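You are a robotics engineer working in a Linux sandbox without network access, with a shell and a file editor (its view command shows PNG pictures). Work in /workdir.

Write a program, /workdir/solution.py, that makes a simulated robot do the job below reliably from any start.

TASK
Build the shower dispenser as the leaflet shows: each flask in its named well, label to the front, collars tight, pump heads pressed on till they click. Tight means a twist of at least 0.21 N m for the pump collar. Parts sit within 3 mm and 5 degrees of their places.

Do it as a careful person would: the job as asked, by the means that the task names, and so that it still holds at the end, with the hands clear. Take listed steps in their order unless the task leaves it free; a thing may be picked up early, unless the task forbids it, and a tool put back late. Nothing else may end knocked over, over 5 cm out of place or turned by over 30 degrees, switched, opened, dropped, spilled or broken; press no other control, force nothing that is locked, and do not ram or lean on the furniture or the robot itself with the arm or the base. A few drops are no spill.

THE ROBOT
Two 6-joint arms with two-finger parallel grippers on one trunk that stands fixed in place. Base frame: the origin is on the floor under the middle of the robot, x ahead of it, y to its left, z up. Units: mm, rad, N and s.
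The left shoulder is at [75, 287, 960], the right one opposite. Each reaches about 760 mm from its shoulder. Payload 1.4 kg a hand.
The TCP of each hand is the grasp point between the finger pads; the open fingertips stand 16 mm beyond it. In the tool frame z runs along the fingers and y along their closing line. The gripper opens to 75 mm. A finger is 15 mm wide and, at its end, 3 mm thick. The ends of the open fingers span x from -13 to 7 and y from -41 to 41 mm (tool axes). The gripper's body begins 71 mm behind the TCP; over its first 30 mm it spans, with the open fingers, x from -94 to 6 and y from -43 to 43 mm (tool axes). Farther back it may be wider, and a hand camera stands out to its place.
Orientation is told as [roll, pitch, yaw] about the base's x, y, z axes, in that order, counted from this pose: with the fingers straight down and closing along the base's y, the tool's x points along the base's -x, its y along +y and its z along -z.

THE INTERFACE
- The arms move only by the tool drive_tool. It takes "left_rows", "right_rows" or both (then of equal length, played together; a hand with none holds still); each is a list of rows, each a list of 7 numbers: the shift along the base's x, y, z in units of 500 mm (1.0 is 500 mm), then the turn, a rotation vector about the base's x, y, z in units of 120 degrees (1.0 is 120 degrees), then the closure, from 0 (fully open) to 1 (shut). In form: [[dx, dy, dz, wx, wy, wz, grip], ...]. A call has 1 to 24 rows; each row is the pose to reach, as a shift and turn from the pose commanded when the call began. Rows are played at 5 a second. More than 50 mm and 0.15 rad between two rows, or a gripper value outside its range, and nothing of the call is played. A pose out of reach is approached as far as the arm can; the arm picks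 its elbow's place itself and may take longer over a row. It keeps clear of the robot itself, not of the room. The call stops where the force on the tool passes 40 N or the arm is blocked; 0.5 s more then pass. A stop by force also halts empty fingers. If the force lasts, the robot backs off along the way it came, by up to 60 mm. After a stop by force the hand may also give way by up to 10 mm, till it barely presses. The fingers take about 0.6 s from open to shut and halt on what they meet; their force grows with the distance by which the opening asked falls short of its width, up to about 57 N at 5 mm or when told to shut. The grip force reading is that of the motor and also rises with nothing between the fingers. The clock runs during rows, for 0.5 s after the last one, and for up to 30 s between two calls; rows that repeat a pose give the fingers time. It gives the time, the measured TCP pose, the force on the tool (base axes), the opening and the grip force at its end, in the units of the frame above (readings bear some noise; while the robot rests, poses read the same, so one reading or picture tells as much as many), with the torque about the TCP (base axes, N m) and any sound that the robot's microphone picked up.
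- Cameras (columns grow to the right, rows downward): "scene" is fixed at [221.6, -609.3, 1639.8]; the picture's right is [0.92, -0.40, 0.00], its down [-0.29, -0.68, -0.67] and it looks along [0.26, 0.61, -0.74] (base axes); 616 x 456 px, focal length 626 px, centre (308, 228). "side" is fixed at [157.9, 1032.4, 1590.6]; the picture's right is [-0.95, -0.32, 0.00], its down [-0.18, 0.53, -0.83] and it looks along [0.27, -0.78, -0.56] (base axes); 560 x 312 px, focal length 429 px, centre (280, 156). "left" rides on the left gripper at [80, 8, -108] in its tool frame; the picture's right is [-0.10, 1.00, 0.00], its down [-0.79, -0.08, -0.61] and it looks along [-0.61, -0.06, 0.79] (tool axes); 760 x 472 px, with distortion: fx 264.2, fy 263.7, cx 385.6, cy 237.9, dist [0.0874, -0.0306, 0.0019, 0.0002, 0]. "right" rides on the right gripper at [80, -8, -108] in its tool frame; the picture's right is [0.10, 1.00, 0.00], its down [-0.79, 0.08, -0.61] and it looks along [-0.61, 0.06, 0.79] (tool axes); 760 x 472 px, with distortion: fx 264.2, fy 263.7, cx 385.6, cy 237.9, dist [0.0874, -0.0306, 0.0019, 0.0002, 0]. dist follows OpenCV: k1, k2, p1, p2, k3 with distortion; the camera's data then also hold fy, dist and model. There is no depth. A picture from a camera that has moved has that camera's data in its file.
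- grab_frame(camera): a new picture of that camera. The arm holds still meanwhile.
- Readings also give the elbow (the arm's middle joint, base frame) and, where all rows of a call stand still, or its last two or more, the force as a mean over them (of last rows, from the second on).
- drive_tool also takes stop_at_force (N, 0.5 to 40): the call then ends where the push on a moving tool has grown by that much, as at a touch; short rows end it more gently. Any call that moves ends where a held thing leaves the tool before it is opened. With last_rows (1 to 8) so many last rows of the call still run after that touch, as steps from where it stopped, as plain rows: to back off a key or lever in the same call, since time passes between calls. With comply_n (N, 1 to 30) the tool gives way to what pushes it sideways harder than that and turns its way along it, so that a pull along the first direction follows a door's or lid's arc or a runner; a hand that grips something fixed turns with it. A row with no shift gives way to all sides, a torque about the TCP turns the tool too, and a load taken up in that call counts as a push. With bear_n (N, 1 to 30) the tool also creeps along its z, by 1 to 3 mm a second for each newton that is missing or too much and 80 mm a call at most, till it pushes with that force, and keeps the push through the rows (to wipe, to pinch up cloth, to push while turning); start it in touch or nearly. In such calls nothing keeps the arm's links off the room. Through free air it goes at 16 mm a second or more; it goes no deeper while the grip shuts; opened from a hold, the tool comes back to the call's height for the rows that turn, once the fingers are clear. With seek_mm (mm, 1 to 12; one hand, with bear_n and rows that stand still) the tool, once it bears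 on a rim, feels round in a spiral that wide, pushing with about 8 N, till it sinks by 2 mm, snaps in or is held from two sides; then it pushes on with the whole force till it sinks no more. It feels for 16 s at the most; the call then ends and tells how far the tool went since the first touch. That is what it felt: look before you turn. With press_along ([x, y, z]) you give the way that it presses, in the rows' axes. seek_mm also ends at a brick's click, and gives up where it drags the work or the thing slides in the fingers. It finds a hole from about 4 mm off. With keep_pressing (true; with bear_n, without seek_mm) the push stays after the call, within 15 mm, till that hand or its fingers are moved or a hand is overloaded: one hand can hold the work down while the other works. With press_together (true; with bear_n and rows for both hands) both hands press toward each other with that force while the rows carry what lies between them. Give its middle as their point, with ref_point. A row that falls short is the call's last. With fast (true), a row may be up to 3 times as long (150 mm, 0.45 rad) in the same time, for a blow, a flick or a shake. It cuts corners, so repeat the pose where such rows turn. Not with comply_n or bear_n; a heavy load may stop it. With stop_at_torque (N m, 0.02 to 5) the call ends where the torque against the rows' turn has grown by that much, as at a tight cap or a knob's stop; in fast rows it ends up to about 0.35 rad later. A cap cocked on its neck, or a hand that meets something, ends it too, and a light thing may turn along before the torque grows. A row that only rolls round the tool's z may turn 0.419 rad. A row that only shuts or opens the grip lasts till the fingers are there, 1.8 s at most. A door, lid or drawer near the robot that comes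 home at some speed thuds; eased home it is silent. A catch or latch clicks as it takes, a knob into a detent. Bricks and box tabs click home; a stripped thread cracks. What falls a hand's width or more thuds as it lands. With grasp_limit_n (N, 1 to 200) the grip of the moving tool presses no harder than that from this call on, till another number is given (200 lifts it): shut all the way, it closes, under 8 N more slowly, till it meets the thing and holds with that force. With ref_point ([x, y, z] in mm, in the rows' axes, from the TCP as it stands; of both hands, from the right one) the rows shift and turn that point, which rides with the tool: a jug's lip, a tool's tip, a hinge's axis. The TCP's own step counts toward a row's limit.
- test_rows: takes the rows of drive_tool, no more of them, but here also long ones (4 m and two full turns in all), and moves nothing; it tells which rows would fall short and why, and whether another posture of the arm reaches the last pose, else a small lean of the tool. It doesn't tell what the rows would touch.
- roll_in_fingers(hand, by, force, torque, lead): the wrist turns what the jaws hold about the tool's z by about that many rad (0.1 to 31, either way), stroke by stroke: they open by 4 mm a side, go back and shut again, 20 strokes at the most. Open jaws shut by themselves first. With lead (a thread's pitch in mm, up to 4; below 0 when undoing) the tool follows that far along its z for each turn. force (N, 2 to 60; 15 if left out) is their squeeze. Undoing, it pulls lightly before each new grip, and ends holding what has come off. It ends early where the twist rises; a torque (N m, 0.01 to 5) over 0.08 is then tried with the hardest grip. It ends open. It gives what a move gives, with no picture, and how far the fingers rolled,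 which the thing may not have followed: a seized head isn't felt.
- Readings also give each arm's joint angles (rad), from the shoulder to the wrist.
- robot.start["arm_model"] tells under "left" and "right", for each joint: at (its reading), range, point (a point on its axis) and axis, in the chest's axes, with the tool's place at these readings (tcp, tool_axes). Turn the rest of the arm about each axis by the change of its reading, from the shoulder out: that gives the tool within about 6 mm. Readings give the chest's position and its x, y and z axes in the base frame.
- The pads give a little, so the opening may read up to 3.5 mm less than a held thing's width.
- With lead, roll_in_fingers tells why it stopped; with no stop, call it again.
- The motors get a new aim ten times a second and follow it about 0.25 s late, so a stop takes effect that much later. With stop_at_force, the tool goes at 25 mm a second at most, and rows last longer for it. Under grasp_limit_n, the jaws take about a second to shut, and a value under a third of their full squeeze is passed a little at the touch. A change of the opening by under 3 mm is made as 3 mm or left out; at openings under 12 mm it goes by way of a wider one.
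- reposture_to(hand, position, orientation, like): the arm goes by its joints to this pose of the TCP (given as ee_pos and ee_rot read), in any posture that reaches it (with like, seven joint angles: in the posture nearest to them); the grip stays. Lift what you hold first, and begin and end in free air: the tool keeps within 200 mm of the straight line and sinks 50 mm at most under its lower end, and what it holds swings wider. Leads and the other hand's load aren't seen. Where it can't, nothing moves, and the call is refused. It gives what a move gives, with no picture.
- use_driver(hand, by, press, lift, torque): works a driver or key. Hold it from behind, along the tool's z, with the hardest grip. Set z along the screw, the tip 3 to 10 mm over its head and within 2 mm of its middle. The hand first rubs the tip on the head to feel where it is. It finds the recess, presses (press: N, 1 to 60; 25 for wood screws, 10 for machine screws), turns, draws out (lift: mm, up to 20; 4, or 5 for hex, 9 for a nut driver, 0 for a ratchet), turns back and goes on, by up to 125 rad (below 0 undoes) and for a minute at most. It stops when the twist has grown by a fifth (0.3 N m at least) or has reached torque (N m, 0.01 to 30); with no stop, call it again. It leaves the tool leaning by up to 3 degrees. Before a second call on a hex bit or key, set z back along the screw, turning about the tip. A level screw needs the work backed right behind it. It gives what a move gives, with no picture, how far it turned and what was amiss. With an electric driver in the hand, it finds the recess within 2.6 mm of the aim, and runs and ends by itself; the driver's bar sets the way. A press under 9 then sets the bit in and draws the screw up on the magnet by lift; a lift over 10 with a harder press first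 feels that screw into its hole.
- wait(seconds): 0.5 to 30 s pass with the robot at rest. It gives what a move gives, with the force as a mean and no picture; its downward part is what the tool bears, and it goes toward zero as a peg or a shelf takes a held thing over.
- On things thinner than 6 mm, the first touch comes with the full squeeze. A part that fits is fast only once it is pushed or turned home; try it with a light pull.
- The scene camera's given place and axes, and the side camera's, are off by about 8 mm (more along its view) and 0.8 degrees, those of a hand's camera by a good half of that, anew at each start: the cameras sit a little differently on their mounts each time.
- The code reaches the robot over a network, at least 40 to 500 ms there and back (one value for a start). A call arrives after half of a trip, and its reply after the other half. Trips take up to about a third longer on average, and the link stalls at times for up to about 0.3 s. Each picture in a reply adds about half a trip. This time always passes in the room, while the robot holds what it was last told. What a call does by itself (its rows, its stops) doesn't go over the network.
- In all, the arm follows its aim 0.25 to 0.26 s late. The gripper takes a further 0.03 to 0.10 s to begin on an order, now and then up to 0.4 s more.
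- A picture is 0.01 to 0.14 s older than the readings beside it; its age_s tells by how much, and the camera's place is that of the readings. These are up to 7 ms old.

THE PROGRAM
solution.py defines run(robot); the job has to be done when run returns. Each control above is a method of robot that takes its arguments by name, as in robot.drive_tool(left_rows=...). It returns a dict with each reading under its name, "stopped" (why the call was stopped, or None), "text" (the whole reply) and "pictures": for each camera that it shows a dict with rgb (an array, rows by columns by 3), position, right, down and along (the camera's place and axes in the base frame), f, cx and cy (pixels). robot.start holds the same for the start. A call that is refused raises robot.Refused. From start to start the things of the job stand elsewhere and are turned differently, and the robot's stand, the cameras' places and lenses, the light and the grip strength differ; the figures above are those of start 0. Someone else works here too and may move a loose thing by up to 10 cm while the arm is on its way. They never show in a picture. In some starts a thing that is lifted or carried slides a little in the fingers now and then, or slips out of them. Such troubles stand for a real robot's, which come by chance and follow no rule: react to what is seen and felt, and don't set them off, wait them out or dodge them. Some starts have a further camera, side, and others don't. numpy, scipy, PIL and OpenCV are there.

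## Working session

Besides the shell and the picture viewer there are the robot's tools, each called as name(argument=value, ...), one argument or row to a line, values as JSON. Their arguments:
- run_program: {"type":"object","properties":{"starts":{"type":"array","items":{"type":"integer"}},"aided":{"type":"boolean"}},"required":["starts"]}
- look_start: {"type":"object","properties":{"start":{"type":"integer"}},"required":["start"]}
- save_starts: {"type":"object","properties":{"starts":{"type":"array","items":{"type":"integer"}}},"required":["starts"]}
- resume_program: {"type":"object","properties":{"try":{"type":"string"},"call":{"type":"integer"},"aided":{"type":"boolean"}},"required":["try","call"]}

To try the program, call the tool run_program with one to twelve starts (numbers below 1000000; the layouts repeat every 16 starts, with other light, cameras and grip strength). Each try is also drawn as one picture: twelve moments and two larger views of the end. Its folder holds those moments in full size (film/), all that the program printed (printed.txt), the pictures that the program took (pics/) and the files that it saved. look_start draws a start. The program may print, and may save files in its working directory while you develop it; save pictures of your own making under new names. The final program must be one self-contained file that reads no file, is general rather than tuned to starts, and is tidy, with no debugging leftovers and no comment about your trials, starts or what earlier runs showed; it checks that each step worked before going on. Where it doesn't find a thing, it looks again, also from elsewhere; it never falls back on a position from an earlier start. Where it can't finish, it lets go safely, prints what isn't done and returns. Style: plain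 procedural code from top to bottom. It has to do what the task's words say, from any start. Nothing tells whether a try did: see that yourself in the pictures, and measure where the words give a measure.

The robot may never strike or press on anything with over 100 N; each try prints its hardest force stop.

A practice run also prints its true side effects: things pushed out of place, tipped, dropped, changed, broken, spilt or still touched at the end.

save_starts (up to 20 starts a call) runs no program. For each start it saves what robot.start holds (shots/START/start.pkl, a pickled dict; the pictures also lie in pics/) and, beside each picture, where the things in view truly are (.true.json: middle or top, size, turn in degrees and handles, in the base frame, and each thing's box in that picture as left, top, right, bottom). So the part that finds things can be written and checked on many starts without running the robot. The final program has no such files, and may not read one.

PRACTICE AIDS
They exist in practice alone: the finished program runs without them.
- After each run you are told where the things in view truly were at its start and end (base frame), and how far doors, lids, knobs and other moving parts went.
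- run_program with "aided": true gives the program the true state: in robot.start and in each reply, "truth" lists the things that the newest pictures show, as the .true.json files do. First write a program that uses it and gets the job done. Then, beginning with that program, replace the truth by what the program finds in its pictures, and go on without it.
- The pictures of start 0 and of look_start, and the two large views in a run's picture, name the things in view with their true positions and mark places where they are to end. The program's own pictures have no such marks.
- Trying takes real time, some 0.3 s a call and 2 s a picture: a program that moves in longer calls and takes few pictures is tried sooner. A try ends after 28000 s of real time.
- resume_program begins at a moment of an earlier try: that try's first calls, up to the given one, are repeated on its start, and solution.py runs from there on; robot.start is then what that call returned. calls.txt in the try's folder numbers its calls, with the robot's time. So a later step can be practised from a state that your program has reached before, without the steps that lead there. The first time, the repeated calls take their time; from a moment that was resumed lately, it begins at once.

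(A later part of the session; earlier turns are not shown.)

```bash
cd /workdir/dev && wc -l src/*.py && cat build.py && cat src/10_shapes.py src/15_dev.py
```

```text
  206 src/10_shapes.py
   58 src/15_dev.py
  174 src/20_arm.py
  317 src/30_see.py
  243 src/40_move.py
  240 src/50_find.py
  315 src/60_handle.py
  121 src/70_screw.py
  125 src/90_run.py
 1799 total
import glob,sys,os
def build(final=False,extra=None):
    out=''
    for f in sorted(glob.glob('/workdir/dev/src/*.py')):
        if final and 'dev' in os.path.basename(f): continue
        out+=''.join(l for l in open(f) if not(final and l.rstrip().endswith('#DEV')))
    if extra: out+='\n'+open(extra).read()
    return out
if __name__=='__main__':
    a=sys.argv[1:]
    open('/workdir/solution.py','w').write(build(a==['final'],a[0] if a and a!=['final'] else None))
"""Builds the shower dispenser in the leaflet's order: flasks, pump stems, collars, pump heads.

The parts and the kit board are found by fitting their outlines to the edges in the pictures.
Each picture of the board also corrects a model of the arms' and cameras' errors, so that poses
can be given in the board's frame: origin in the middle of its top, x to the back, y to the left.
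The wells lie beyond the reach of an upright hand, so the hands work leaning forward.
Lengths are in mm, angles in degrees unless noted, and poses are 4 x 4 matrices.
"""
import itertools

import cv2
import numpy as np
from scipy import ndimage
from scipy.spatial import ConvexHull
from scipy.spatial.transform import Rotation

inv = np.linalg.inv
norm = np.linalg.norm
UP = np.array([0.0, 0.0, 1.0])
HANDS = {"left": 1, "right": -1}
OTHER = {"left": "right", "right": "left"}

# What the program knows at the moment: the robot, its last readings, the calibration, the parts.
S = {}


# ---------------------------------------------------------------- poses

def unit(v):
    return v / np.maximum(norm(v, axis=-1, keepdims=True), 1e-9)


def wrap(angle):
    return (angle + 180) % 360 - 180


def turn(vector):
    """Rotation matrix of a rotation vector."""
    return cv2.Rodrigues(np.radians(np.array(vector, float)))[0]


def turn_vector(R):
    return np.degrees(Rotation.from_matrix(R).as_rotvec())


def frame(R, position):
    T = np.eye(4)
    T[:3, :3], T[:3, 3] = R, position
    return T


def at(x, y, z=0.0, yaw=0.0):
    return frame(turn([0, 0, yaw]), [x, y, z])


def from_six(x):
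    """Pose from a shift and a rotation vector."""
    return frame(turn(x[3:]), x[:3])


def to_six(T):
    return np.r_[T[:3, 3], turn_vector(T[:3, :3])]


def about(point, vector):
    """The motion that turns by a rotation vector about a point."""
    R = turn(vector)
    return frame(R, point - R @ point)


def apply(T, points):
    return np.asarray(points, float) @ T[:3, :3].T + T[:3, 3]


def raised(T, height):
    return at(0, 0, height) @ T


def yaw_of(T):
    return np.degrees(np.arctan2(-T[0, 1], T[1, 1]))


def tilt_of(T):
    return np.degrees(np.arccos(np.clip(T[2, 2], -1, 1)))


def apart(A, B):
    """Distance and angle between two poses."""
    return norm(A[:3, 3] - B[:3, 3]), norm(turn_vector(A[:3, :3] @ B[:3, :3].T))


def between(A, B, step=35.0, angle=7.0):
    """Evenly spaced poses on the straight way from A to B, without A."""
    shift, rotation = B[:3, 3] - A[:3, 3], turn_vector(B[:3, :3] @ A[:3, :3].T)
    count = int(max(norm(shift) / step, norm(rotation) / angle)) + 1
    return [frame(turn(rotation * k / count) @ A[:3, :3], A[:3, 3] + shift * k / count)
            for k in range(1, count + 1)]


def hand_pose(position, heading, lean):
    """Tool pose with level jaws whose fingers lean from straight down toward the heading."""
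    return frame(turn([0, 0, heading]) @ turn([0, 180 - lean, 0]), position)


# ---------------------------------------------------------------- shapes
# A shape is a list of convex pieces and a list of lines drawn on them. A part's origin is the
# middle of its foot, and its front (label, spout) faces its -x.

def piece(points):
    """A convex solid: its planes, its edges and the two faces at each edge."""
    points = np.array(points, float)
    hull = ConvexHull(points)
    pairs = [(i, j, np.delete(hull.simplices[i], k))
             for i, row in enumerate(hull.neighbors) for k, j in enumerate(row) if i < j]
    return {"planes": np.unique(hull.equations.round(4), axis=0),
            "edges": np.array([points[ends] for _, _, ends in pairs]),
            "faces": np.array([hull.equations[[i, j]] for i, j, _ in pairs]),
            "points": points}


def block(centre, half):
    return piece(np.array(centre) + np.array(list(itertools.product((-1, 1), repeat=3))) * half)


def ring(radius, z, square=0.0):
    """A level circle; with square, a square with rounded corners."""
    angles = np.radians(np.arange(7.5, 360, 15))
    way = np.stack([np.cos(angles), np.sin(angles), 0 * angles], 1)
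    return way * radius * 1.004 + np.sign(way) * square + z * UP


def lathe(*sections):
    return piece(np.vstack([ring(*section) for section in sections]))


def tube(a, b, radius):
    """A rod between two points (x, z) of the plane y = 0."""
    way = np.subtract(b, a)
    T = frame(turn([0, np.degrees(np.arctan2(*way)), 0]), [a[0], 0, a[1]])
    return piece(apply(T, np.vstack([ring(radius, -0.6), ring(radius, norm(way) + 0.6)])))


def rectangle(centre, u, v):
    return np.array(centre) + np.array([[-1, -1], [1, -1], [1, 1], [-1, 1]]) @ np.array([u, v], float)


def drawn(corners, facing, inside):
    """A closed line on a face; inside is 1 where that is the brighter side, -1 darker, 0 unknown."""
    return {"edges": np.stack([corners, np.roll(corners, -1, 0)], 1), "middle": corners.mean(0),
            "facing": np.array(facing, float), "inside": inside}


BOARD_HEIGHT = 752.0
BOARD_HALF = np.array([110.0, 360.0])
TABLE_MIDDLE, TABLE_Z = 550.0, -12.0
WELL_X, WELL_FLOOR, HOLDER_TOP = -40.0, 8.0, 40.0
WELL_Y = {"shampoo": 80.0, "conditioner": 0.0, "shower gel": -80.0}
RACK_PLACE, RACK_HOLES, RACK_FLOOR = (-9.5, -190.0), (-68.3, 0.0, 68.3), 2.0
FLASK_TOP, STEM_FLANGE, STEM_TOP = 118.0, 95.0, 128.0
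THREAD_START, THREAD_END, THREAD_PITCH = 119.0, 110.0, 3.0
SPOUT = [(-10, 22.5), (-28.5, 22.5), (-33, 21), (-34.25, 17)]
FRONT = (-1, 0, 0)

SHAPES = {
    "holder": {
        "pieces": [block((-42, 0, 20), (38, 122, 20))],
        "lines": [drawn(rectangle((0, 0, 0), (106.7, 0, 0), (0, 356.7, 0)), UP, -1)] + [
            line for y in WELL_Y.values() for line in (
                drawn(rectangle((-80.65, y, 22.1), (0, 33.3, 0), (0, 0, 8.4)), FRONT, 1),
                drawn(rectangle((-73.35, y, 40.6), (4.8, 0, 0), (0, 25.2, 0)), UP, 1),
                drawn(rectangle((WELL_X, y, HOLDER_TOP), (25.5, 0, 0), (0, 25.5, 0)), UP, -1))],
        "inside": 0, "spacing": 6.0},
    "rack": {"pieces": [block((0, 0, 20), (86, 15, 20))], "lines": [], "inside": 0, "spacing": 6.0},
    "flask": {
        "pieces": [lathe((5, 0, 18.5), (6, 2.5, 18.5), (6, 93, 18.5), (5.5, 99, 17), (12, 101.5)),
                   lathe((12.6, 100), (12.6, FLASK_TOP))],
        "lines": [drawn(ring(8.2, FLASK_TOP), UP, -1)],
        "inside": 0, "spacing": 3.5, "width": 49.0, "height": FLASK_TOP},
    "stem": {
        "pieces": [lathe((2.75, 0), (2.75, 67)), lathe((2.75, 66), (7.5, 74), (7.5, STEM_FLANGE)),
                   lathe((12, STEM_FLANGE), (12, 98)), lathe((6.3, 98), (6.3, 114)),
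                   lathe((3.8, 114), (3.8, STEM_TOP))],
        "lines": [], "inside": 0, "spacing": 2.5, "width": 12.6, "height": STEM_TOP},
    "collar": {
        "pieces": [lathe((16.5, 0), (16.5, 22))],
        "lines": [drawn(ring(6.7, 22), UP, -1), drawn(ring(16.4, 22), UP, 0),
                  drawn(ring(13.5, 0), -UP, 0), drawn(ring(16.4, 0), -UP, 0)],
        "inside": 0, "spacing": 2.0, "width": 33.0, "height": 22.0},
    "head": {
        "pieces": [lathe((8.8, 0), (8.8, 17)), lathe((13.7, 17), (13.7, 27.25), (12, 29))]
        + [tube(a, b, 3.2) for a, b in zip(SPOUT, SPOUT[1:])],
        "lines": [], "inside": -1, "spacing": 2.0, "width": 28.0, "height": 29.0},
}

# One finger in the tool frame, y counted from its pad: sections as (z, far x, thickness), and the
# lines of its outline in the hand's own camera as (from, to, side on which the background lies).
FINGER_NEAR_X = 7.4
FINGER_SECTIONS = np.array([(16, -2, 2.4), (-13, -28, 7.3), (-49, -66, 22), (-71, -94, 22)])
FINGER_OUTLINE = [((7.4, 2.8, 11.8), (7.35, 6.75, -10.0), 1), ((7.47, 8.7, -17.2), (7.73, 18.15, -40.4), 1),
                  ((-8.0, 0.02, 8.7), (-16.4, 0.13, -0.15), -1), ((-19.8, 0.32, -3.9), (-47.4, 2.2, -34.5), -1)]
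FINGER_PIECES = {side: [piece([(x, side * y, z) for z, far, thick in FINGER_SECTIONS[k:k + 2]
                               for x in (far - 1, FINGER_NEAR_X + 1) for y in (-0.3, thick + 1)])
                        for k in range(3)] for side in (1, -1)}
PALM_PIECES = [block((-44, 0, -81), (51, 46, 21)), block((-44, 0, -175), (36, 36, 75))]
CAMERA_PIECE = block((0, 0, -16), (14, 14, 14))
GROUND_PIECES = [block((0, 0, -20), (*BOARD_HALF, 20)), block((200, 0, TABLE_Z - 50), (480, 900, 50))]
import pickle, time, os, copy, re
np.set_printoptions(precision=2, suppress=True, linewidth=200)
DEV = {"n": 0, "calls": 0, "truth": None, "log": None, "t0": time.time(), "fits": [], "views": {}}
def log(*a):
    if DEV["log"] is None: DEV["log"] = open(DEV.get("path", "log.txt"), "w")
    print(f'[{DEV["calls"]}|{time.time()-DEV["t0"]:.0f}s]', *[round(float(x), 2) if isinstance(x, (float, np.floating)) else x for x in a], file=DEV["log"], flush=True)
def note(what, *a):
    if what == "cal":
        view, widen, x, match = a
        log("  cal", view["camera"], "pic", view.get("n"), widen, x.round(1), match)
    if what == "fit" and not DEV.get("quiet"):
        kind, T, x, match, views, ignore, spread = a
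        T2 = T @ from_six(x)
        for v in views: DEV["views"][v.get("n")] = {k: x for k, x in v.items() if k not in ("rgb", "image", "maps")}
        DEV["fits"].append(dict(kind=kind, T0=T, T=T2, views=[v.get("n") for v in views], spread=spread, others=[{"kind": p["kind"], "pose": pose_of(p)} for p in parts_but(ignore)], call=DEV["calls"], match=match, held=any(p is q for p in ignore for q in S["held"].values())))
        log("  fit#%d" % (len(DEV["fits"]) - 1), kind, [v.get("n") for v in views], "dx", x.round(1), "->", np.r_[T2[:3, 3], np.degrees(T2[:2, 2]), yaw_of(T2)].round(1), match)
def true_parts(word):
    """true poses in the estimated board frame"""
    out = []
    for t in DEV["truth"] or []:
        if word in t["name"]:
            B = DEV.get("B", board_pose(S["errors"]))
            out.append((apply(inv(B), t["centre"]).round(1).tolist(), round(float(wrap(t["yaw"] + 90 - yaw_of(B))), 1), t["tilt"]))
    return out
class Spy:
    def __init__(self, robot):
        self.robot, self.start, self.Refused = robot, robot.start, robot.Refused
        os.makedirs("p", exist_ok=True); self.rec = []; self.keep("start", {}, robot.start)
    def keep(self, name, kw, r):
        if r.get("truth"): DEV["truth"] = r["truth"]
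        for t in r.get("truth") or []:
            if t["name"] == "dispenser kit board": DEV["B"] = at(*t["centre"][:2], 752, t["yaw"] + 90)
        for c, p in r.get("pictures", {}).items():
            p["n"] = DEV["n"]; DEV["n"] += 1
            cv2.imwrite("p/%03d.webp" % p["n"], p["rgb"][:, :, ::-1], [cv2.IMWRITE_WEBP_QUALITY, 101])
        self.rec.append((name, kw, {**r, "pictures": {c: {k: v for k, v in p.items() if k != "rgb"} for c, p in r.get("pictures", {}).items()}}))
    def __getattr__(self, name):
        def call(**kw):
            r = getattr(self.robot, name)(**kw); DEV["calls"] += 1; self.keep(name, kw, r)
            if name not in ("drive_tool", "wait") and r["text"] != "taken": log("TEXT", r["text"][-300:])
            if name in ("drive_tool", "wait"):
                extra = [l for l in r["text"].split("\n") if not l.startswith(("clock", "left_", "right_", "chest")) and "joints allow" not in l]
                extra += [l for l in r["text"].split("\n") if l.startswith(("left_", "right_")) and not re.match(r"\w+_(ee_|wrist_f|mean f|ft_t|width|grasp_f|joint a|elbow)", l)]
                for h in HANDS:
                    if h + "_rows" in kw:
                        rows = np.array(kw[h + "_rows"]); R = frame(Rotation.from_euler("xyz", r[h + "_ee_rot"]).as_matrix() @ np.diag([-1.0, 1.0, -1.0]), r[h + "_ee_pos"]); T = true_pose(h, R, S["errors"])
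                        A = S["aim"][h]; lag = R[:3, 3] - A[:3, 3] - rows[-1, :3] * 500; lr = turn_vector(R[:3, :3] @ (turn(rows[-1, 3:6] * 120) @ A[:3, :3]).T)
                        log("   ", h[0], len(rows), "at", T[:3, 3].round(1), "az %.1f ln %.1f" % (yaw_of(T), 180 - tilt_of(T)), "lag", np.r_[lag, lr[2]].round(1), "F", r[h + "_wrist_force"], "Tz", r[h + "_ft_torque"][2], "w", r[h + "_width"], round(r[h + "_grasp_force"]), r["stopped"] or "", extra or "")
            return r
        return call
    def save(self):
        pickle.dump(self.rec, open("rec.pkl", "wb")); pickle.dump((DEV["fits"], DEV["views"]), open("fits.pkl", "wb"))
def checkpoint(name):
    log("CHECKPOINT", name, "call", DEV["calls"])
    if isinstance(S["robot"], Spy):
        pickle.dump(({k: v for k, v in S.items() if k != "robot"}, DEV["calls"]), open("cp_%d.pkl" % DEV["calls"], "wb")); S["robot"].save()
def restore(robot, path):
    state, DEV["calls"] = pickle.load(open(path, "rb")); S.update(state); S["robot"] = robot
```

```bash
cd /workdir/dev && cat src/20_arm.py src/30_see.py
```

```text
# ---------------------------------------------------------------- the arms and their errors

UPPER_ARM, FOREARM, WRIST_LINK = 264.0, 252.2, 74.0
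WRIST_IN_TOOL = np.array([-44.0, 0.0, -166.3])
LINK_MASSES = np.array([1.5, 1.0, 0.45, 0.4, 0.75])
FLASK_MASS = 0.1
JOINT_GIVE = np.array([0.22, 0.145, 0.41, 4.3, 4.1, 4.8])  # degrees per N m


def posture(hand, tool):
    """Joint points and axes for a tool pose in the base frame, and the room left to the arm's limits."""
    foot = S["feet"][hand]
    wrist, fingers = apply(tool, WRIST_IN_TOOL), tool[:3, 2]
    out = unit((wrist - foot) * [1, 1, 0])
    across = np.array([-out[1], out[0], 0.0])
    pitch = np.arctan2(fingers @ out, -fingers[2])
    shoulder = foot + 20 * out
    knuckle = wrist - WRIST_LINK * (out * np.sin(pitch) - UP * np.cos(pitch))
    span = norm(knuckle - shoulder)
    bend = np.arccos(np.clip((span ** 2 - UPPER_ARM ** 2 - FOREARM ** 2) / (2 * UPPER_ARM * FOREARM), -1, 1))
    lift = (np.arctan2((knuckle - shoulder) @ out, knuckle[2] - shoulder[2])
            - np.arctan2(FOREARM * np.sin(bend), UPPER_ARM + FOREARM * np.cos(bend)))
    elbow = shoulder + UPPER_ARM * (out * np.sin(lift) + UP * np.cos(lift))
    swing_axis = out * np.cos(pitch) + UP * np.sin(pitch)
    wrist_pitch = np.pi - pitch - lift - bend - 0.24
    roll = np.arctan2(swing_axis @ tool[:3, 1], -swing_axis @ tool[:3, 0])
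    angles = min(1.535 - abs(wrist_pitch), 2.059 - abs(roll), 1.3 - abs(np.arcsin(fingers @ across)), 2.7 - bend)
    points = np.array([foot, shoulder, elbow, knuckle, wrist, wrist + 35 * fingers])
    axes = np.array([UP, across, across, across, swing_axis, fingers])
    return points, axes, min(UPPER_ARM + FOREARM - span, 200 * angles)


def read_pose(hand):
    """The tool's pose as the motors tell it, in the base frame."""
    R = Rotation.from_euler("xyz", S["reading"][hand + "_ee_rot"]).as_matrix()
    return frame(R @ np.diag([-1.0, 1.0, -1.0]), S["reading"][hand + "_ee_pos"])


def given_pose(picture):
    axes = np.array([picture["right"], picture["down"], picture["along"]]).T
    return frame(Rotation.from_matrix(axes).as_matrix(), picture["position"])


REST_SPREAD = np.array([0.8, 0.8, 0.8, 0.2, 0.2, 0.2])


def start_calibration():
    """Sets up the unknowns: the board's pose, the cameras' mounts, the joints' offsets and sag."""
    start = S["robot"].start
    S["feet"] = {hand: np.array([*start["arm_model"][hand]["point"][0][:2], start["chest position"][2]])
                 for hand in HANDS}
    unknowns = {"board": ([TABLE_MIDDLE, 0, BOARD_HEIGHT, 0], [20, 20, 2, 2])}
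    S["mounts"] = {}
    for camera, picture in start["pictures"].items():
        if camera in HANDS:
            S["mounts"][camera] = inv(read_pose(camera)) @ given_pose(picture)
            unknowns["mount", camera] = ([0] * 6, [4.5] * 3 + [0.4] * 3)
            unknowns["offset", camera] = ([0] * 6, [1.2, 1.2, 2, 2, 2, 2])
            unknowns["sag", camera] = ([0, 0.07, 0.3, 0.8, 0.8, 0], [0, 0.04, 0.12, 0.3, 0.4, 0])
            unknowns["rest", camera] = ([0] * 6, REST_SPREAD)
        else:
            S["mounts"][camera] = given_pose(picture)
            unknowns["mount", camera] = ([0] * 6, [8, 8, 14] + [0.8] * 3)
    ends = np.cumsum([len(mean) for mean, _ in unknowns.values()])
    S["slots"] = {key: slice(end - len(unknowns[key][0]), end) for key, end in zip(unknowns, ends)}
    S["errors"] = np.concatenate([mean for mean, _ in unknowns.values()]).astype(float)
    S["doubt"] = np.diag(np.concatenate([spread for _, spread in unknowns.values()]) ** 2)
    S["first doubt"] = np.zeros_like(S["doubt"])
    for key, slot in S["slots"].items():
        if key[0] == "rest":
            S["first doubt"][slot, slot] = 25 * S["doubt"][slot, slot]
    S["looked from"] = {hand: read_pose(hand) for hand in HANDS}


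def board_pose(errors):
    return at(*errors[S["slots"]["board"]])


def true_pose(hand, tool, errors):
    """Where the tool is on the board when the motors read this pose."""
    points, axes, _ = posture(hand, tool)
    held = S["held"][hand]
    masses = np.r_[LINK_MASSES, FLASK_MASS if held and held["kind"] == "flask" else 0]
    centres = np.vstack([(points[1:-1] + points[2:]) / 2, points[-1] + 35 * axes[-1], tool[:3, 3]])
    offset, sag = errors[S["slots"]["offset", hand]], errors[S["slots"]["sag", hand]]
    T = tool @ from_six(errors[S["slots"]["rest", hand]])
    for j in range(5, -1, -1):
        lever = masses[max(j - 1, 0):] @ (centres[max(j - 1, 0):] - points[j])
        torque = 9.81e-3 * (lever[0] * axes[j, 1] - lever[1] * axes[j, 0])
        T = about(points[j], axes[j] * (offset[j] + sag[j] * torque)) @ T
    return inv(board_pose(errors)) @ T


def tool_pose(hand):
    return true_pose(hand, read_pose(hand), S["errors"])


def pose_to_read(hand, T, rounds=3):
    """The reading at which the tool is at pose T on the board."""
    tool = board_pose(S["errors"]) @ T
    for _ in range(rounds):
        tool = tool @ inv(true_pose(hand, tool, S["errors"])) @ T
    return tool


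def foot_of(hand):
    return apply(inv(board_pose(S["errors"])), S["feet"][hand])


def bearing_to(hand, point):
    """The heading in which an arm reaches out to a point."""
    out = point - foot_of(hand)
    return np.degrees(np.arctan2(out[1], out[0]))


def askew(hand, T):
    return wrap(yaw_of(T) - bearing_to(hand, T[:3, 3]))


def aim_for_force(hand, tool, force):
    """The aim at which the soft arm, held at this reading, exerts a force given in the board's axes."""
    points, axes, _ = posture(hand, tool)
    torques = (np.cross(tool[:3, 3] - points, board_pose(S["errors"])[:3, :3] @ force) * axes).sum(1) / 1000
    for j in range(5, -1, -1):
        tool = about(points[j], axes[j] * torques[j] * JOINT_GIVE[j]) @ tool
    return tool


def mount_pose(camera, errors):
    return S["mounts"][camera] @ from_six(errors[S["slots"]["mount", camera]])


def camera_pose(camera, errors):
    carrier = true_pose(camera, read_pose(camera), errors) if camera in HANDS else inv(board_pose(errors))
    return carrier @ mount_pose(camera, errors)


def opening(hand):
    return S["reading"][hand + "_width"]


def pose_of(part):
    """A part's pose on the board; that of a held part is kept in the tool's frame."""
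    for hand in HANDS:
        if S["held"][hand] is part:
            return tool_pose(hand) @ part["pose"]
    return part["pose"]


def set_pose(part, T):
    for hand in HANDS:
        if S["held"][hand] is part:
            T = inv(tool_pose(hand)) @ T
    part["pose"] = T


def parts_but(ignore):
    return [part for part in S["parts"] if not any(part is other for other in ignore)]


def placed(pieces, T):
    """The planes of convex pieces that stand at pose T."""
    back = inv(T)
    return [one["planes"] @ back for one in pieces]


def hand_solids(hand):
    T = tool_pose(hand)
    solids = placed(PALM_PIECES, T) + placed([CAMERA_PIECE], T @ mount_pose(hand, S["errors"]))
    for side, pieces in FINGER_PIECES.items():
        solids += placed(pieces, T @ at(0, side * opening(hand) / 2))
    return solids


# ---------------------------------------------------------------- fitting shapes to pictures
# A view is a picture with its camera's pose and the hands' solids at that moment. A mark is a
# point on an edge of a shape: rows of (point, next point along the edge, next point across it
# toward the brighter side, 1 if that side is known).

def project(view, points):
    X = (points - view["pose"][:3, 3]) @ view["pose"][:3, :3]
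    depth = np.maximum(X[..., 2], 1.0)
    x, y = X[..., 0] / depth, X[..., 1] / depth
    k1, k2, p1, p2, k3 = view.get("dist", np.zeros(5))
    r = np.minimum(x * x + y * y, 3.0)
    gain = 1 + r * (k1 + r * (k2 + r * k3))
    u = view["f"] * (x * gain + 2 * p1 * x * y + p2 * (r + 2 * x * x)) + view["cx"] - 0.5
    v = view.get("fy", view["f"]) * (y * gain + p1 * (r + 2 * y * y) + 2 * p2 * x * y) + view["cy"] - 0.5
    return np.stack([u, v], -1)


def sample(view, pixels):
    """Colours at a two-dimensional array of pixel places."""
    pixels = pixels.astype(np.float32)
    return cv2.remap(view["image"], pixels[..., 0], pixels[..., 1], cv2.INTER_LINEAR,
                     borderMode=cv2.BORDER_REPLICATE)


def crossed(points, eye, solids, behind=False):
    """Which lines of sight meet a solid in front of their point (with behind: or beyond it)."""
    hit = np.zeros(len(points), bool)
    for planes in solids:
        here, there = points @ planes[:, :3].T + planes[:, 3], planes[:, :3] @ eye + planes[:, 3]
        if not behind and ((here > 0).all(0) & (there > 0)).any():
            continue
        slope = np.where(abs(there - here) < 1e-9, 1e-9, there - here)
        enter = np.where(slope < 0, -here / slope, -9.0 if behind else 0.0).max(1, initial=-9.0 if behind else 0.0)
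        hit |= enter < np.where(slope > 0, -here / slope, 1.0).min(1, initial=1.0)
    return hit


def in_sight(view, points, ignore=()):
    """Which points lie in the picture and are hidden by no hand and no part."""
    eye, pixels = view["pose"][:3, 3], project(view, points)
    inside = ((pixels > 3) & (pixels < np.array(view["image"].shape[1::-1]) - 4)).all(1)
    inside &= (points - eye) @ view["pose"][:3, 2] > 25
    solids = list(view["hands"])
    for part in parts_but(ignore):
        solids += placed(SHAPES[part["kind"]]["pieces"], pose_of(part))
    inside[inside] = ~crossed(points[inside] + 1.5 * unit(eye - points[inside]), eye, solids)
    return inside


def marks_along(edges, middle, eye, spacing, inside):
    way = edges[:, 1] - edges[:, 0]
    ray = unit(edges.mean(1) - eye)
    lengths = norm(way - ray * (way * ray).sum(1, keepdims=True), axis=1)
    ends = np.cumsum(lengths)
    steps = np.arange(spacing / 2, lengths.sum(), spacing)
    k = np.searchsorted(ends, steps)
    points = edges[k, 1] - way[k] * ((ends[k] - steps) / lengths[k])[:, None]
    across = 0.5 * unit(middle - points) * (inside or -1)
    return np.column_stack([points, points + 0.5 * unit(way[k]), points + across, np.full(len(k), abs(inside))])


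def moved_marks(T, marks):
    return np.column_stack([apply(T, marks[:, :9].reshape(-1, 3)).reshape(-1, 9), marks[:, 9]])


def shape_marks(kind, T, view):
    """Marks, in the shape's own frame, on the outline and the lines that it shows at pose T."""
    shape, eye = SHAPES[kind], apply(inv(T), view["pose"][:3, 3])
    found = []
    for one in shape["pieces"]:
        lit = one["faces"] @ np.r_[eye, 1] > 0
        middle = one["points"].mean(0)
        marks = marks_along(one["edges"][lit[:, 0] != lit[:, 1]], middle, eye, shape["spacing"], shape["inside"])
        outward = unit(np.cross(marks[:, 3:6] - marks[:, :3], marks[:, :3] - eye))
        outward *= np.sign(((marks[:, :3] - middle) * outward).sum(1, keepdims=True))
        others = [other["planes"] for other in shape["pieces"] if other is not one]
        found.append(marks[~crossed(marks[:, :3] + 0.7 * outward, eye, others, behind=True)])
    for line in shape["lines"]:
        if unit(eye - line["middle"]) @ line["facing"] > 0.2:
            found.append(marks_along(line["edges"], line["middle"], eye, shape["spacing"], line["inside"]))
    return np.vstack(found)


def seen_marks(kind, T, view, ignore=()):
    marks = shape_marks(kind, T, view)
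    return marks[in_sight(view, apply(T, marks[:, :3]), ignore)]


def marks_in_picture(view, T, marks):
    """Pixel places of marks and the edges' normals there."""
    pixels = project(view, apply(T, marks[:, :9].reshape(-1, 3, 3)))
    normals = unit(pixels[:, 1] - pixels[:, 0])[:, ::-1] * [-1, 1]
    flip = ((pixels[:, 2] - pixels[:, 0]) * normals).sum(1) < 0
    return pixels[:, 0], np.where(flip[:, None], -normals, normals)


def edge_maps(view, spread):
    """How much edge lies within spread pixels, for 16 signed and 8 unsigned directions."""
    if spread not in view["maps"]:
        image = cv2.GaussianBlur(view["image"], (0, 0), 0.8)
        gx, gy = cv2.Sobel(image, -1, 1, 0) / 8, cv2.Sobel(image, -1, 0, 1) / 8
        channel = (gx * gx + gy * gy).argmax(2)[..., None]
        gx, gy = (np.take_along_axis(g, channel, 2)[..., 0] for g in (gx, gy))
        size = np.hypot(gx, gy) + 1e-6
        strength = size ** 2 / (size ** 2 + (2 + 0.03 * image.max(2)) ** 2)
        maps = []
        for angle in np.arange(16, dtype=np.float32) * np.pi / 8:
            one = strength * cv2.pow(np.maximum(gx * np.cos(angle) + gy * np.sin(angle), 0) / size, 12)
            maps.append(cv2.dilate(one, np.ones((spread + 1, spread + 1)))[::spread // 2, ::spread // 2])
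        maps += [np.maximum(maps[k], maps[k + 8]) for k in range(8)]
        maps = [cv2.GaussianBlur(one, (0, 0), 1.0) - 0.6 * cv2.blur(one, (13, 13)) for one in maps]
        view["maps"][spread] = np.pad(np.array(maps, np.float16), ((0, 0), (1, 1), (1, 1)))
    return view["maps"][spread]


def edge_score(view, pixels, normals, signed, spread):
    """Sum of the edge under each set of marks; pixels has one row of places for each set."""
    maps = edge_maps(view, spread)
    way = np.round(np.arctan2(normals[:, 1], normals[:, 0]) * 8 / np.pi).astype(int) % 16
    cells = (pixels / (spread // 2) + 1.5).astype(int)
    return maps[np.where(signed > 0, way, 16 + way % 8), np.clip(cells[..., 1], 0, maps.shape[1] - 1),
                np.clip(cells[..., 0], 0, maps.shape[2] - 1)].sum(-1, dtype=np.float32)


def edges_across(view, pixels, normals, signed):
    """Places and strengths of the picture's edges on a short line across each mark."""
    steps = np.arange(-7, 7.1, 0.5)
    line = pixels[:, None] + steps[:, None] * normals[:, None]
    along = normals[:, None, ::-1] * [-1, 1]
    colours = sum(sample(view, line + k * along) for k in (-1.5, -0.5, 0.5, 1.5)) / 4
    slope = 2 * ndimage.gaussian_filter1d(colours, 1.2, axis=1, order=1)
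    size = np.sqrt((slope ** 2).mean(2)) * ((signed[:, None] == 0) | (slope @ [2, 1, 0] > 0))
    strength = size ** 2 / (size ** 2 + (1.5 + 0.015 * colours.max(2).mean(1, keepdims=True)) ** 2)
    strength *= np.sqrt(size / (ndimage.maximum_filter1d(size, 11, axis=1) + 1e-6))
    before, here, after = size[:, 2:-4], size[:, 3:-3], size[:, 4:-2]
    places = steps[3:-3] + 0.25 * np.clip((before - after) / np.minimum(before - 2 * here + after, -1e-6), -1, 1)
    return places, strength[:, 3:-3] * ((here >= before) & (here > after))


def pixel_rates(view, T, marks):
    """How the marks move in the picture as the shape shifts and turns in its own frame."""
    pixels = [project(view, apply(T @ from_six(0.01 * x), marks[:, :3])) for x in np.eye(7, 6, -1)]
    return np.stack(pixels[1:], -1) * 100 - pixels[0][..., None] * 100


def guesses(sights, T, doubt):
    """Searches the range of doubt for deviations from pose T at which the marks lie on edges."""
    values, vectors = np.linalg.eigh(doubt)
    root = vectors * np.sqrt(np.maximum(values, 0))
    thinned = []
    for view, marks in sights:
        marks = marks[::len(marks) // 200 + 1]
        thinned.append((view, *marks_in_picture(view, T, marks), marks[:, 9], pixel_rates(view, T, marks) @ root))
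    across = np.vstack([np.einsum("ni,nik->nk", normals, rates) for _, _, normals, _, rates in thinned])
    values, ways = np.linalg.eigh(across.T @ across / len(across))
    reach = np.sqrt(np.maximum(values, 1e-9))

    def score(trials, spread):
        total = sum(edge_score(view, pixels + np.tensordot(trials, rates, (-1, -1)), normals, signed, spread)
                    for view, pixels, normals, signed, rates in thinned)
        return total / len(across) - 0.002 * (trials ** 2).sum(-1)

    best = 1.2 * S["random"].normal(size=(3000 if reach.max() > 5 else 600, 6))
    for spread in [size for size in (8, 4) if size < 1.5 * reach.max()] + [2]:
        best = best[np.argsort(-score(best, spread))[:5 * spread]]
        for shrink in (1.0, 1.4, 1.8, 2.2):
            sizes = np.minimum(0.5, 0.5 * spread / reach / shrink)
            trials = best[:, None] + (S["random"].normal(size=(len(best), 25, 6)) * sizes) @ ways.T
            trials[:, 0] = best
            best = trials[np.arange(len(best)), score(trials, spread).argmax(1)]
    return best[np.argsort(-score(best, 2))[:3]] @ root.T


def snap_to_edges(sights, T, x, doubt, slacks):
    """Refines the deviation x from pose T. Gives it, its certainty, and how well each mark fits."""
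    prior = inv(doubt)
    for slack in slacks:
        pose, rates, places, strengths = T @ from_six(x), [], [], []
        for view, marks in sights:
            pixels, normals = marks_in_picture(view, pose, marks)
            rates.append(np.einsum("ni,nik->nk", normals, pixel_rates(view, pose, marks)))
            found = edges_across(view, pixels, normals, marks[:, 9])
            places.append(found[0])
            strengths.append(found[1])
        rates, places, strengths = np.vstack(rates), np.vstack(places), np.vstack(strengths)
        step, rows = np.zeros(6), np.arange(len(rates))
        for _ in range(4):
            weights = strengths / (1 + ((places - (rates @ step)[:, None]) / slack) ** 2) ** 2
            nearest = weights.argmax(1)
            weights = weights[rows, nearest]
            certainty = (rates.T * weights) @ rates + prior
            step = np.linalg.solve(certainty, (rates.T * weights) @ places[rows, nearest] - prior @ x)
        x = to_six(from_six(x) @ from_six(step))
    return x, certainty, weights


def fit(marks_at, T, views, doubt):
    """Fits a shape that is expected at pose T to the views; marks_at(pose, view) gives its marks.

    Gives the deviation in the shape's frame, the doubt left and the share of marks that lie on edges.
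    """
    def sights_at(pose):
        return [(view, marks) for view in views for marks in [marks_at(pose, view)] if len(marks) >= 12]

    sights = sights_at(T)
    if not sights:
        return np.zeros(6), doubt, 0.0
    results = [snap_to_edges(sights, T, x, doubt, (2.0, 1.3, 0.9)) for x in [np.zeros(6), *guesses(sights, T, doubt)]]
    x = max(results, key=lambda result: result[2].sum() - 0.3 * result[0] @ inv(doubt) @ result[0])[0]
    x, certainty, weights = snap_to_edges(sights_at(T @ from_six(x)) or sights, T, x, doubt, (1.3, 0.9, 0.7))
    return x, inv(certainty), weights.sum() / (len(weights) + 10)


def fit_part(kind, T, views, spread, ignore=()):
    """The pose near T at which a part fits the views best, and how well it fits.

    spread gives the likely deviations in the part's frame: six numbers, or rows of such.
    """
    spread = np.diag(spread) if np.ndim(spread) == 1 else spread
    x, _, match = fit(lambda pose, view: seen_marks(kind, pose, view, ignore), T, views, spread.T @ spread)
    note("fit", kind, T, x, match, views, ignore, spread)  #DEV
    return T @ from_six(x), match


def calibrate(view, pose_for, marks_at, least):
    """Corrects the calibration from a fixed shape in the view; pose_for(errors) is the camera's pose."""
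    for widen in (0.0, 0.0, 1.0, 0.0):
        pose = view["pose"] = pose_for(S["errors"])
        rates = np.array([to_six(pose @ inv(pose_for(S["errors"] + 1e-3 * step))) * 1e3
                          for step in np.eye(len(S["errors"]))]).T
        prior = S["doubt"] + widen * S["first doubt"]
        doubt = rates @ prior @ rates.T
        x, left, match = fit(marks_at, np.eye(4), [view], doubt)
        note("cal", view, widen, to_six(inv(pose) @ inv(from_six(x)) @ pose), match)  #DEV
        if match < least:
            continue
        gain = prior @ rates.T @ inv(doubt)
        S["errors"], S["doubt"] = S["errors"] + gain @ x, prior
        if norm(x[3:]) < 1.0:
            S["doubt"] = prior - gain @ (doubt - left) @ gain.T
            view["pose"] = pose_for(S["errors"])
            return True
    view["pose"] = pose_for(S["errors"])
    return False


def new_view(camera, picture):
    return {**picture, "camera": camera, "image": picture["rgb"].astype(np.float32), "maps": {}, "hands": []}


def find_fingers(view):
    """Finds from the open fingers' outline how a hand's camera sits on its mount."""
    hand, marks = view["camera"], []
    for (a, b, outside), side in itertools.product(FINGER_OUTLINE, (1, -1)):
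        points = (np.linspace(a, b, 16) + [0, opening(hand) / 2, 0]) * [1, side, 1]
        marks.append(np.column_stack([points, points + 0.5 * unit(points[-1] - points[0]),
                                      points + [0, 0.5 * side * outside, 0], np.ones(16)]))
    calibrate(view, lambda errors: mount_pose(hand, errors), lambda *_: np.vstack(marks), 0.5)


def locate(view):
    """Finds the camera's pose from the board, the holder and the rack."""
    camera = view["camera"]
    if camera in HANDS:
        # What the arm's model leaves unexplained fades as the arm moves away from its last picture.
        distance, angle = apart(read_pose(camera), S["looked from"][camera])
        S["looked from"][camera] = read_pose(camera)
        keep, rest = np.exp(-0.03 - distance / 200 - angle / 50), S["slots"]["rest", camera]
        S["errors"][rest] *= keep
        S["doubt"][rest] *= keep
        S["doubt"][:, rest] *= keep
        S["doubt"][rest, rest] += (1 - keep ** 2) * np.diag(REST_SPREAD ** 2)

    def kit_marks(pose, _):
        view["hands"] = hand_solids("left") + hand_solids("right")
        return np.vstack([moved_marks(part["pose"], seen_marks(part["kind"], part["pose"], view))
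                          for part in (S["holder"], S["rack"])])

    view["located"] = calibrate(view, lambda errors: camera_pose(camera, errors), kit_marks, 0.45)
    view["hands"] = hand_solids("left") + hand_solids("right")
    return view


def look(camera):
    return locate(new_view(camera, S["robot"].grab_frame(camera=camera)["pictures"][camera]))


def scan(kind, views, poses, reach, step, spread, ignore=()):
    """Slides the shape around each of the poses. Gives (score, pose) of each one's best place, best first."""
    line = np.arange(-reach, reach + 0.1, step)
    shifts = np.array([(x, y, 0) for x in line for y in line])
    results = []
    for T in poses:
        total, count = np.zeros(len(shifts)), 40
        for view in views:
            marks = seen_marks(kind, T, view, ignore)
            if len(marks):
                normals = marks_in_picture(view, T, marks)[1]
                pixels = project(view, apply(T, marks[:, :3]) + shifts[:, None])
                total += edge_score(view, pixels, normals, marks[:, 9], spread)
                count += len(marks)
        results.append((total.max() / count, at(*shifts[total.argmax()]) @ T))
    return sorted(results, key=lambda result: -result[0])


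def find_board(view):
    """Searches a view for the board, anywhere on the table in front of the robot. Tells whether it is there."""
    board, before = S["slots"]["board"], (S["errors"].copy(), S["doubt"].copy())
    view["pose"] = camera_pose(view["camera"], S["errors"])
    poses = [at(0, y, 0, yaw) for y in (-170, 170) for yaw in np.arange(-30, 31, 2)]
    T = board_pose(S["errors"]) @ scan("holder", [view], poses, 170, 10, 8, S["parts"])[0][1]
    S["errors"][board] = [*T[:3, 3], yaw_of(T)]
    if not locate(view)["located"]:
        S["errors"], S["doubt"] = before
    return view["located"]
```

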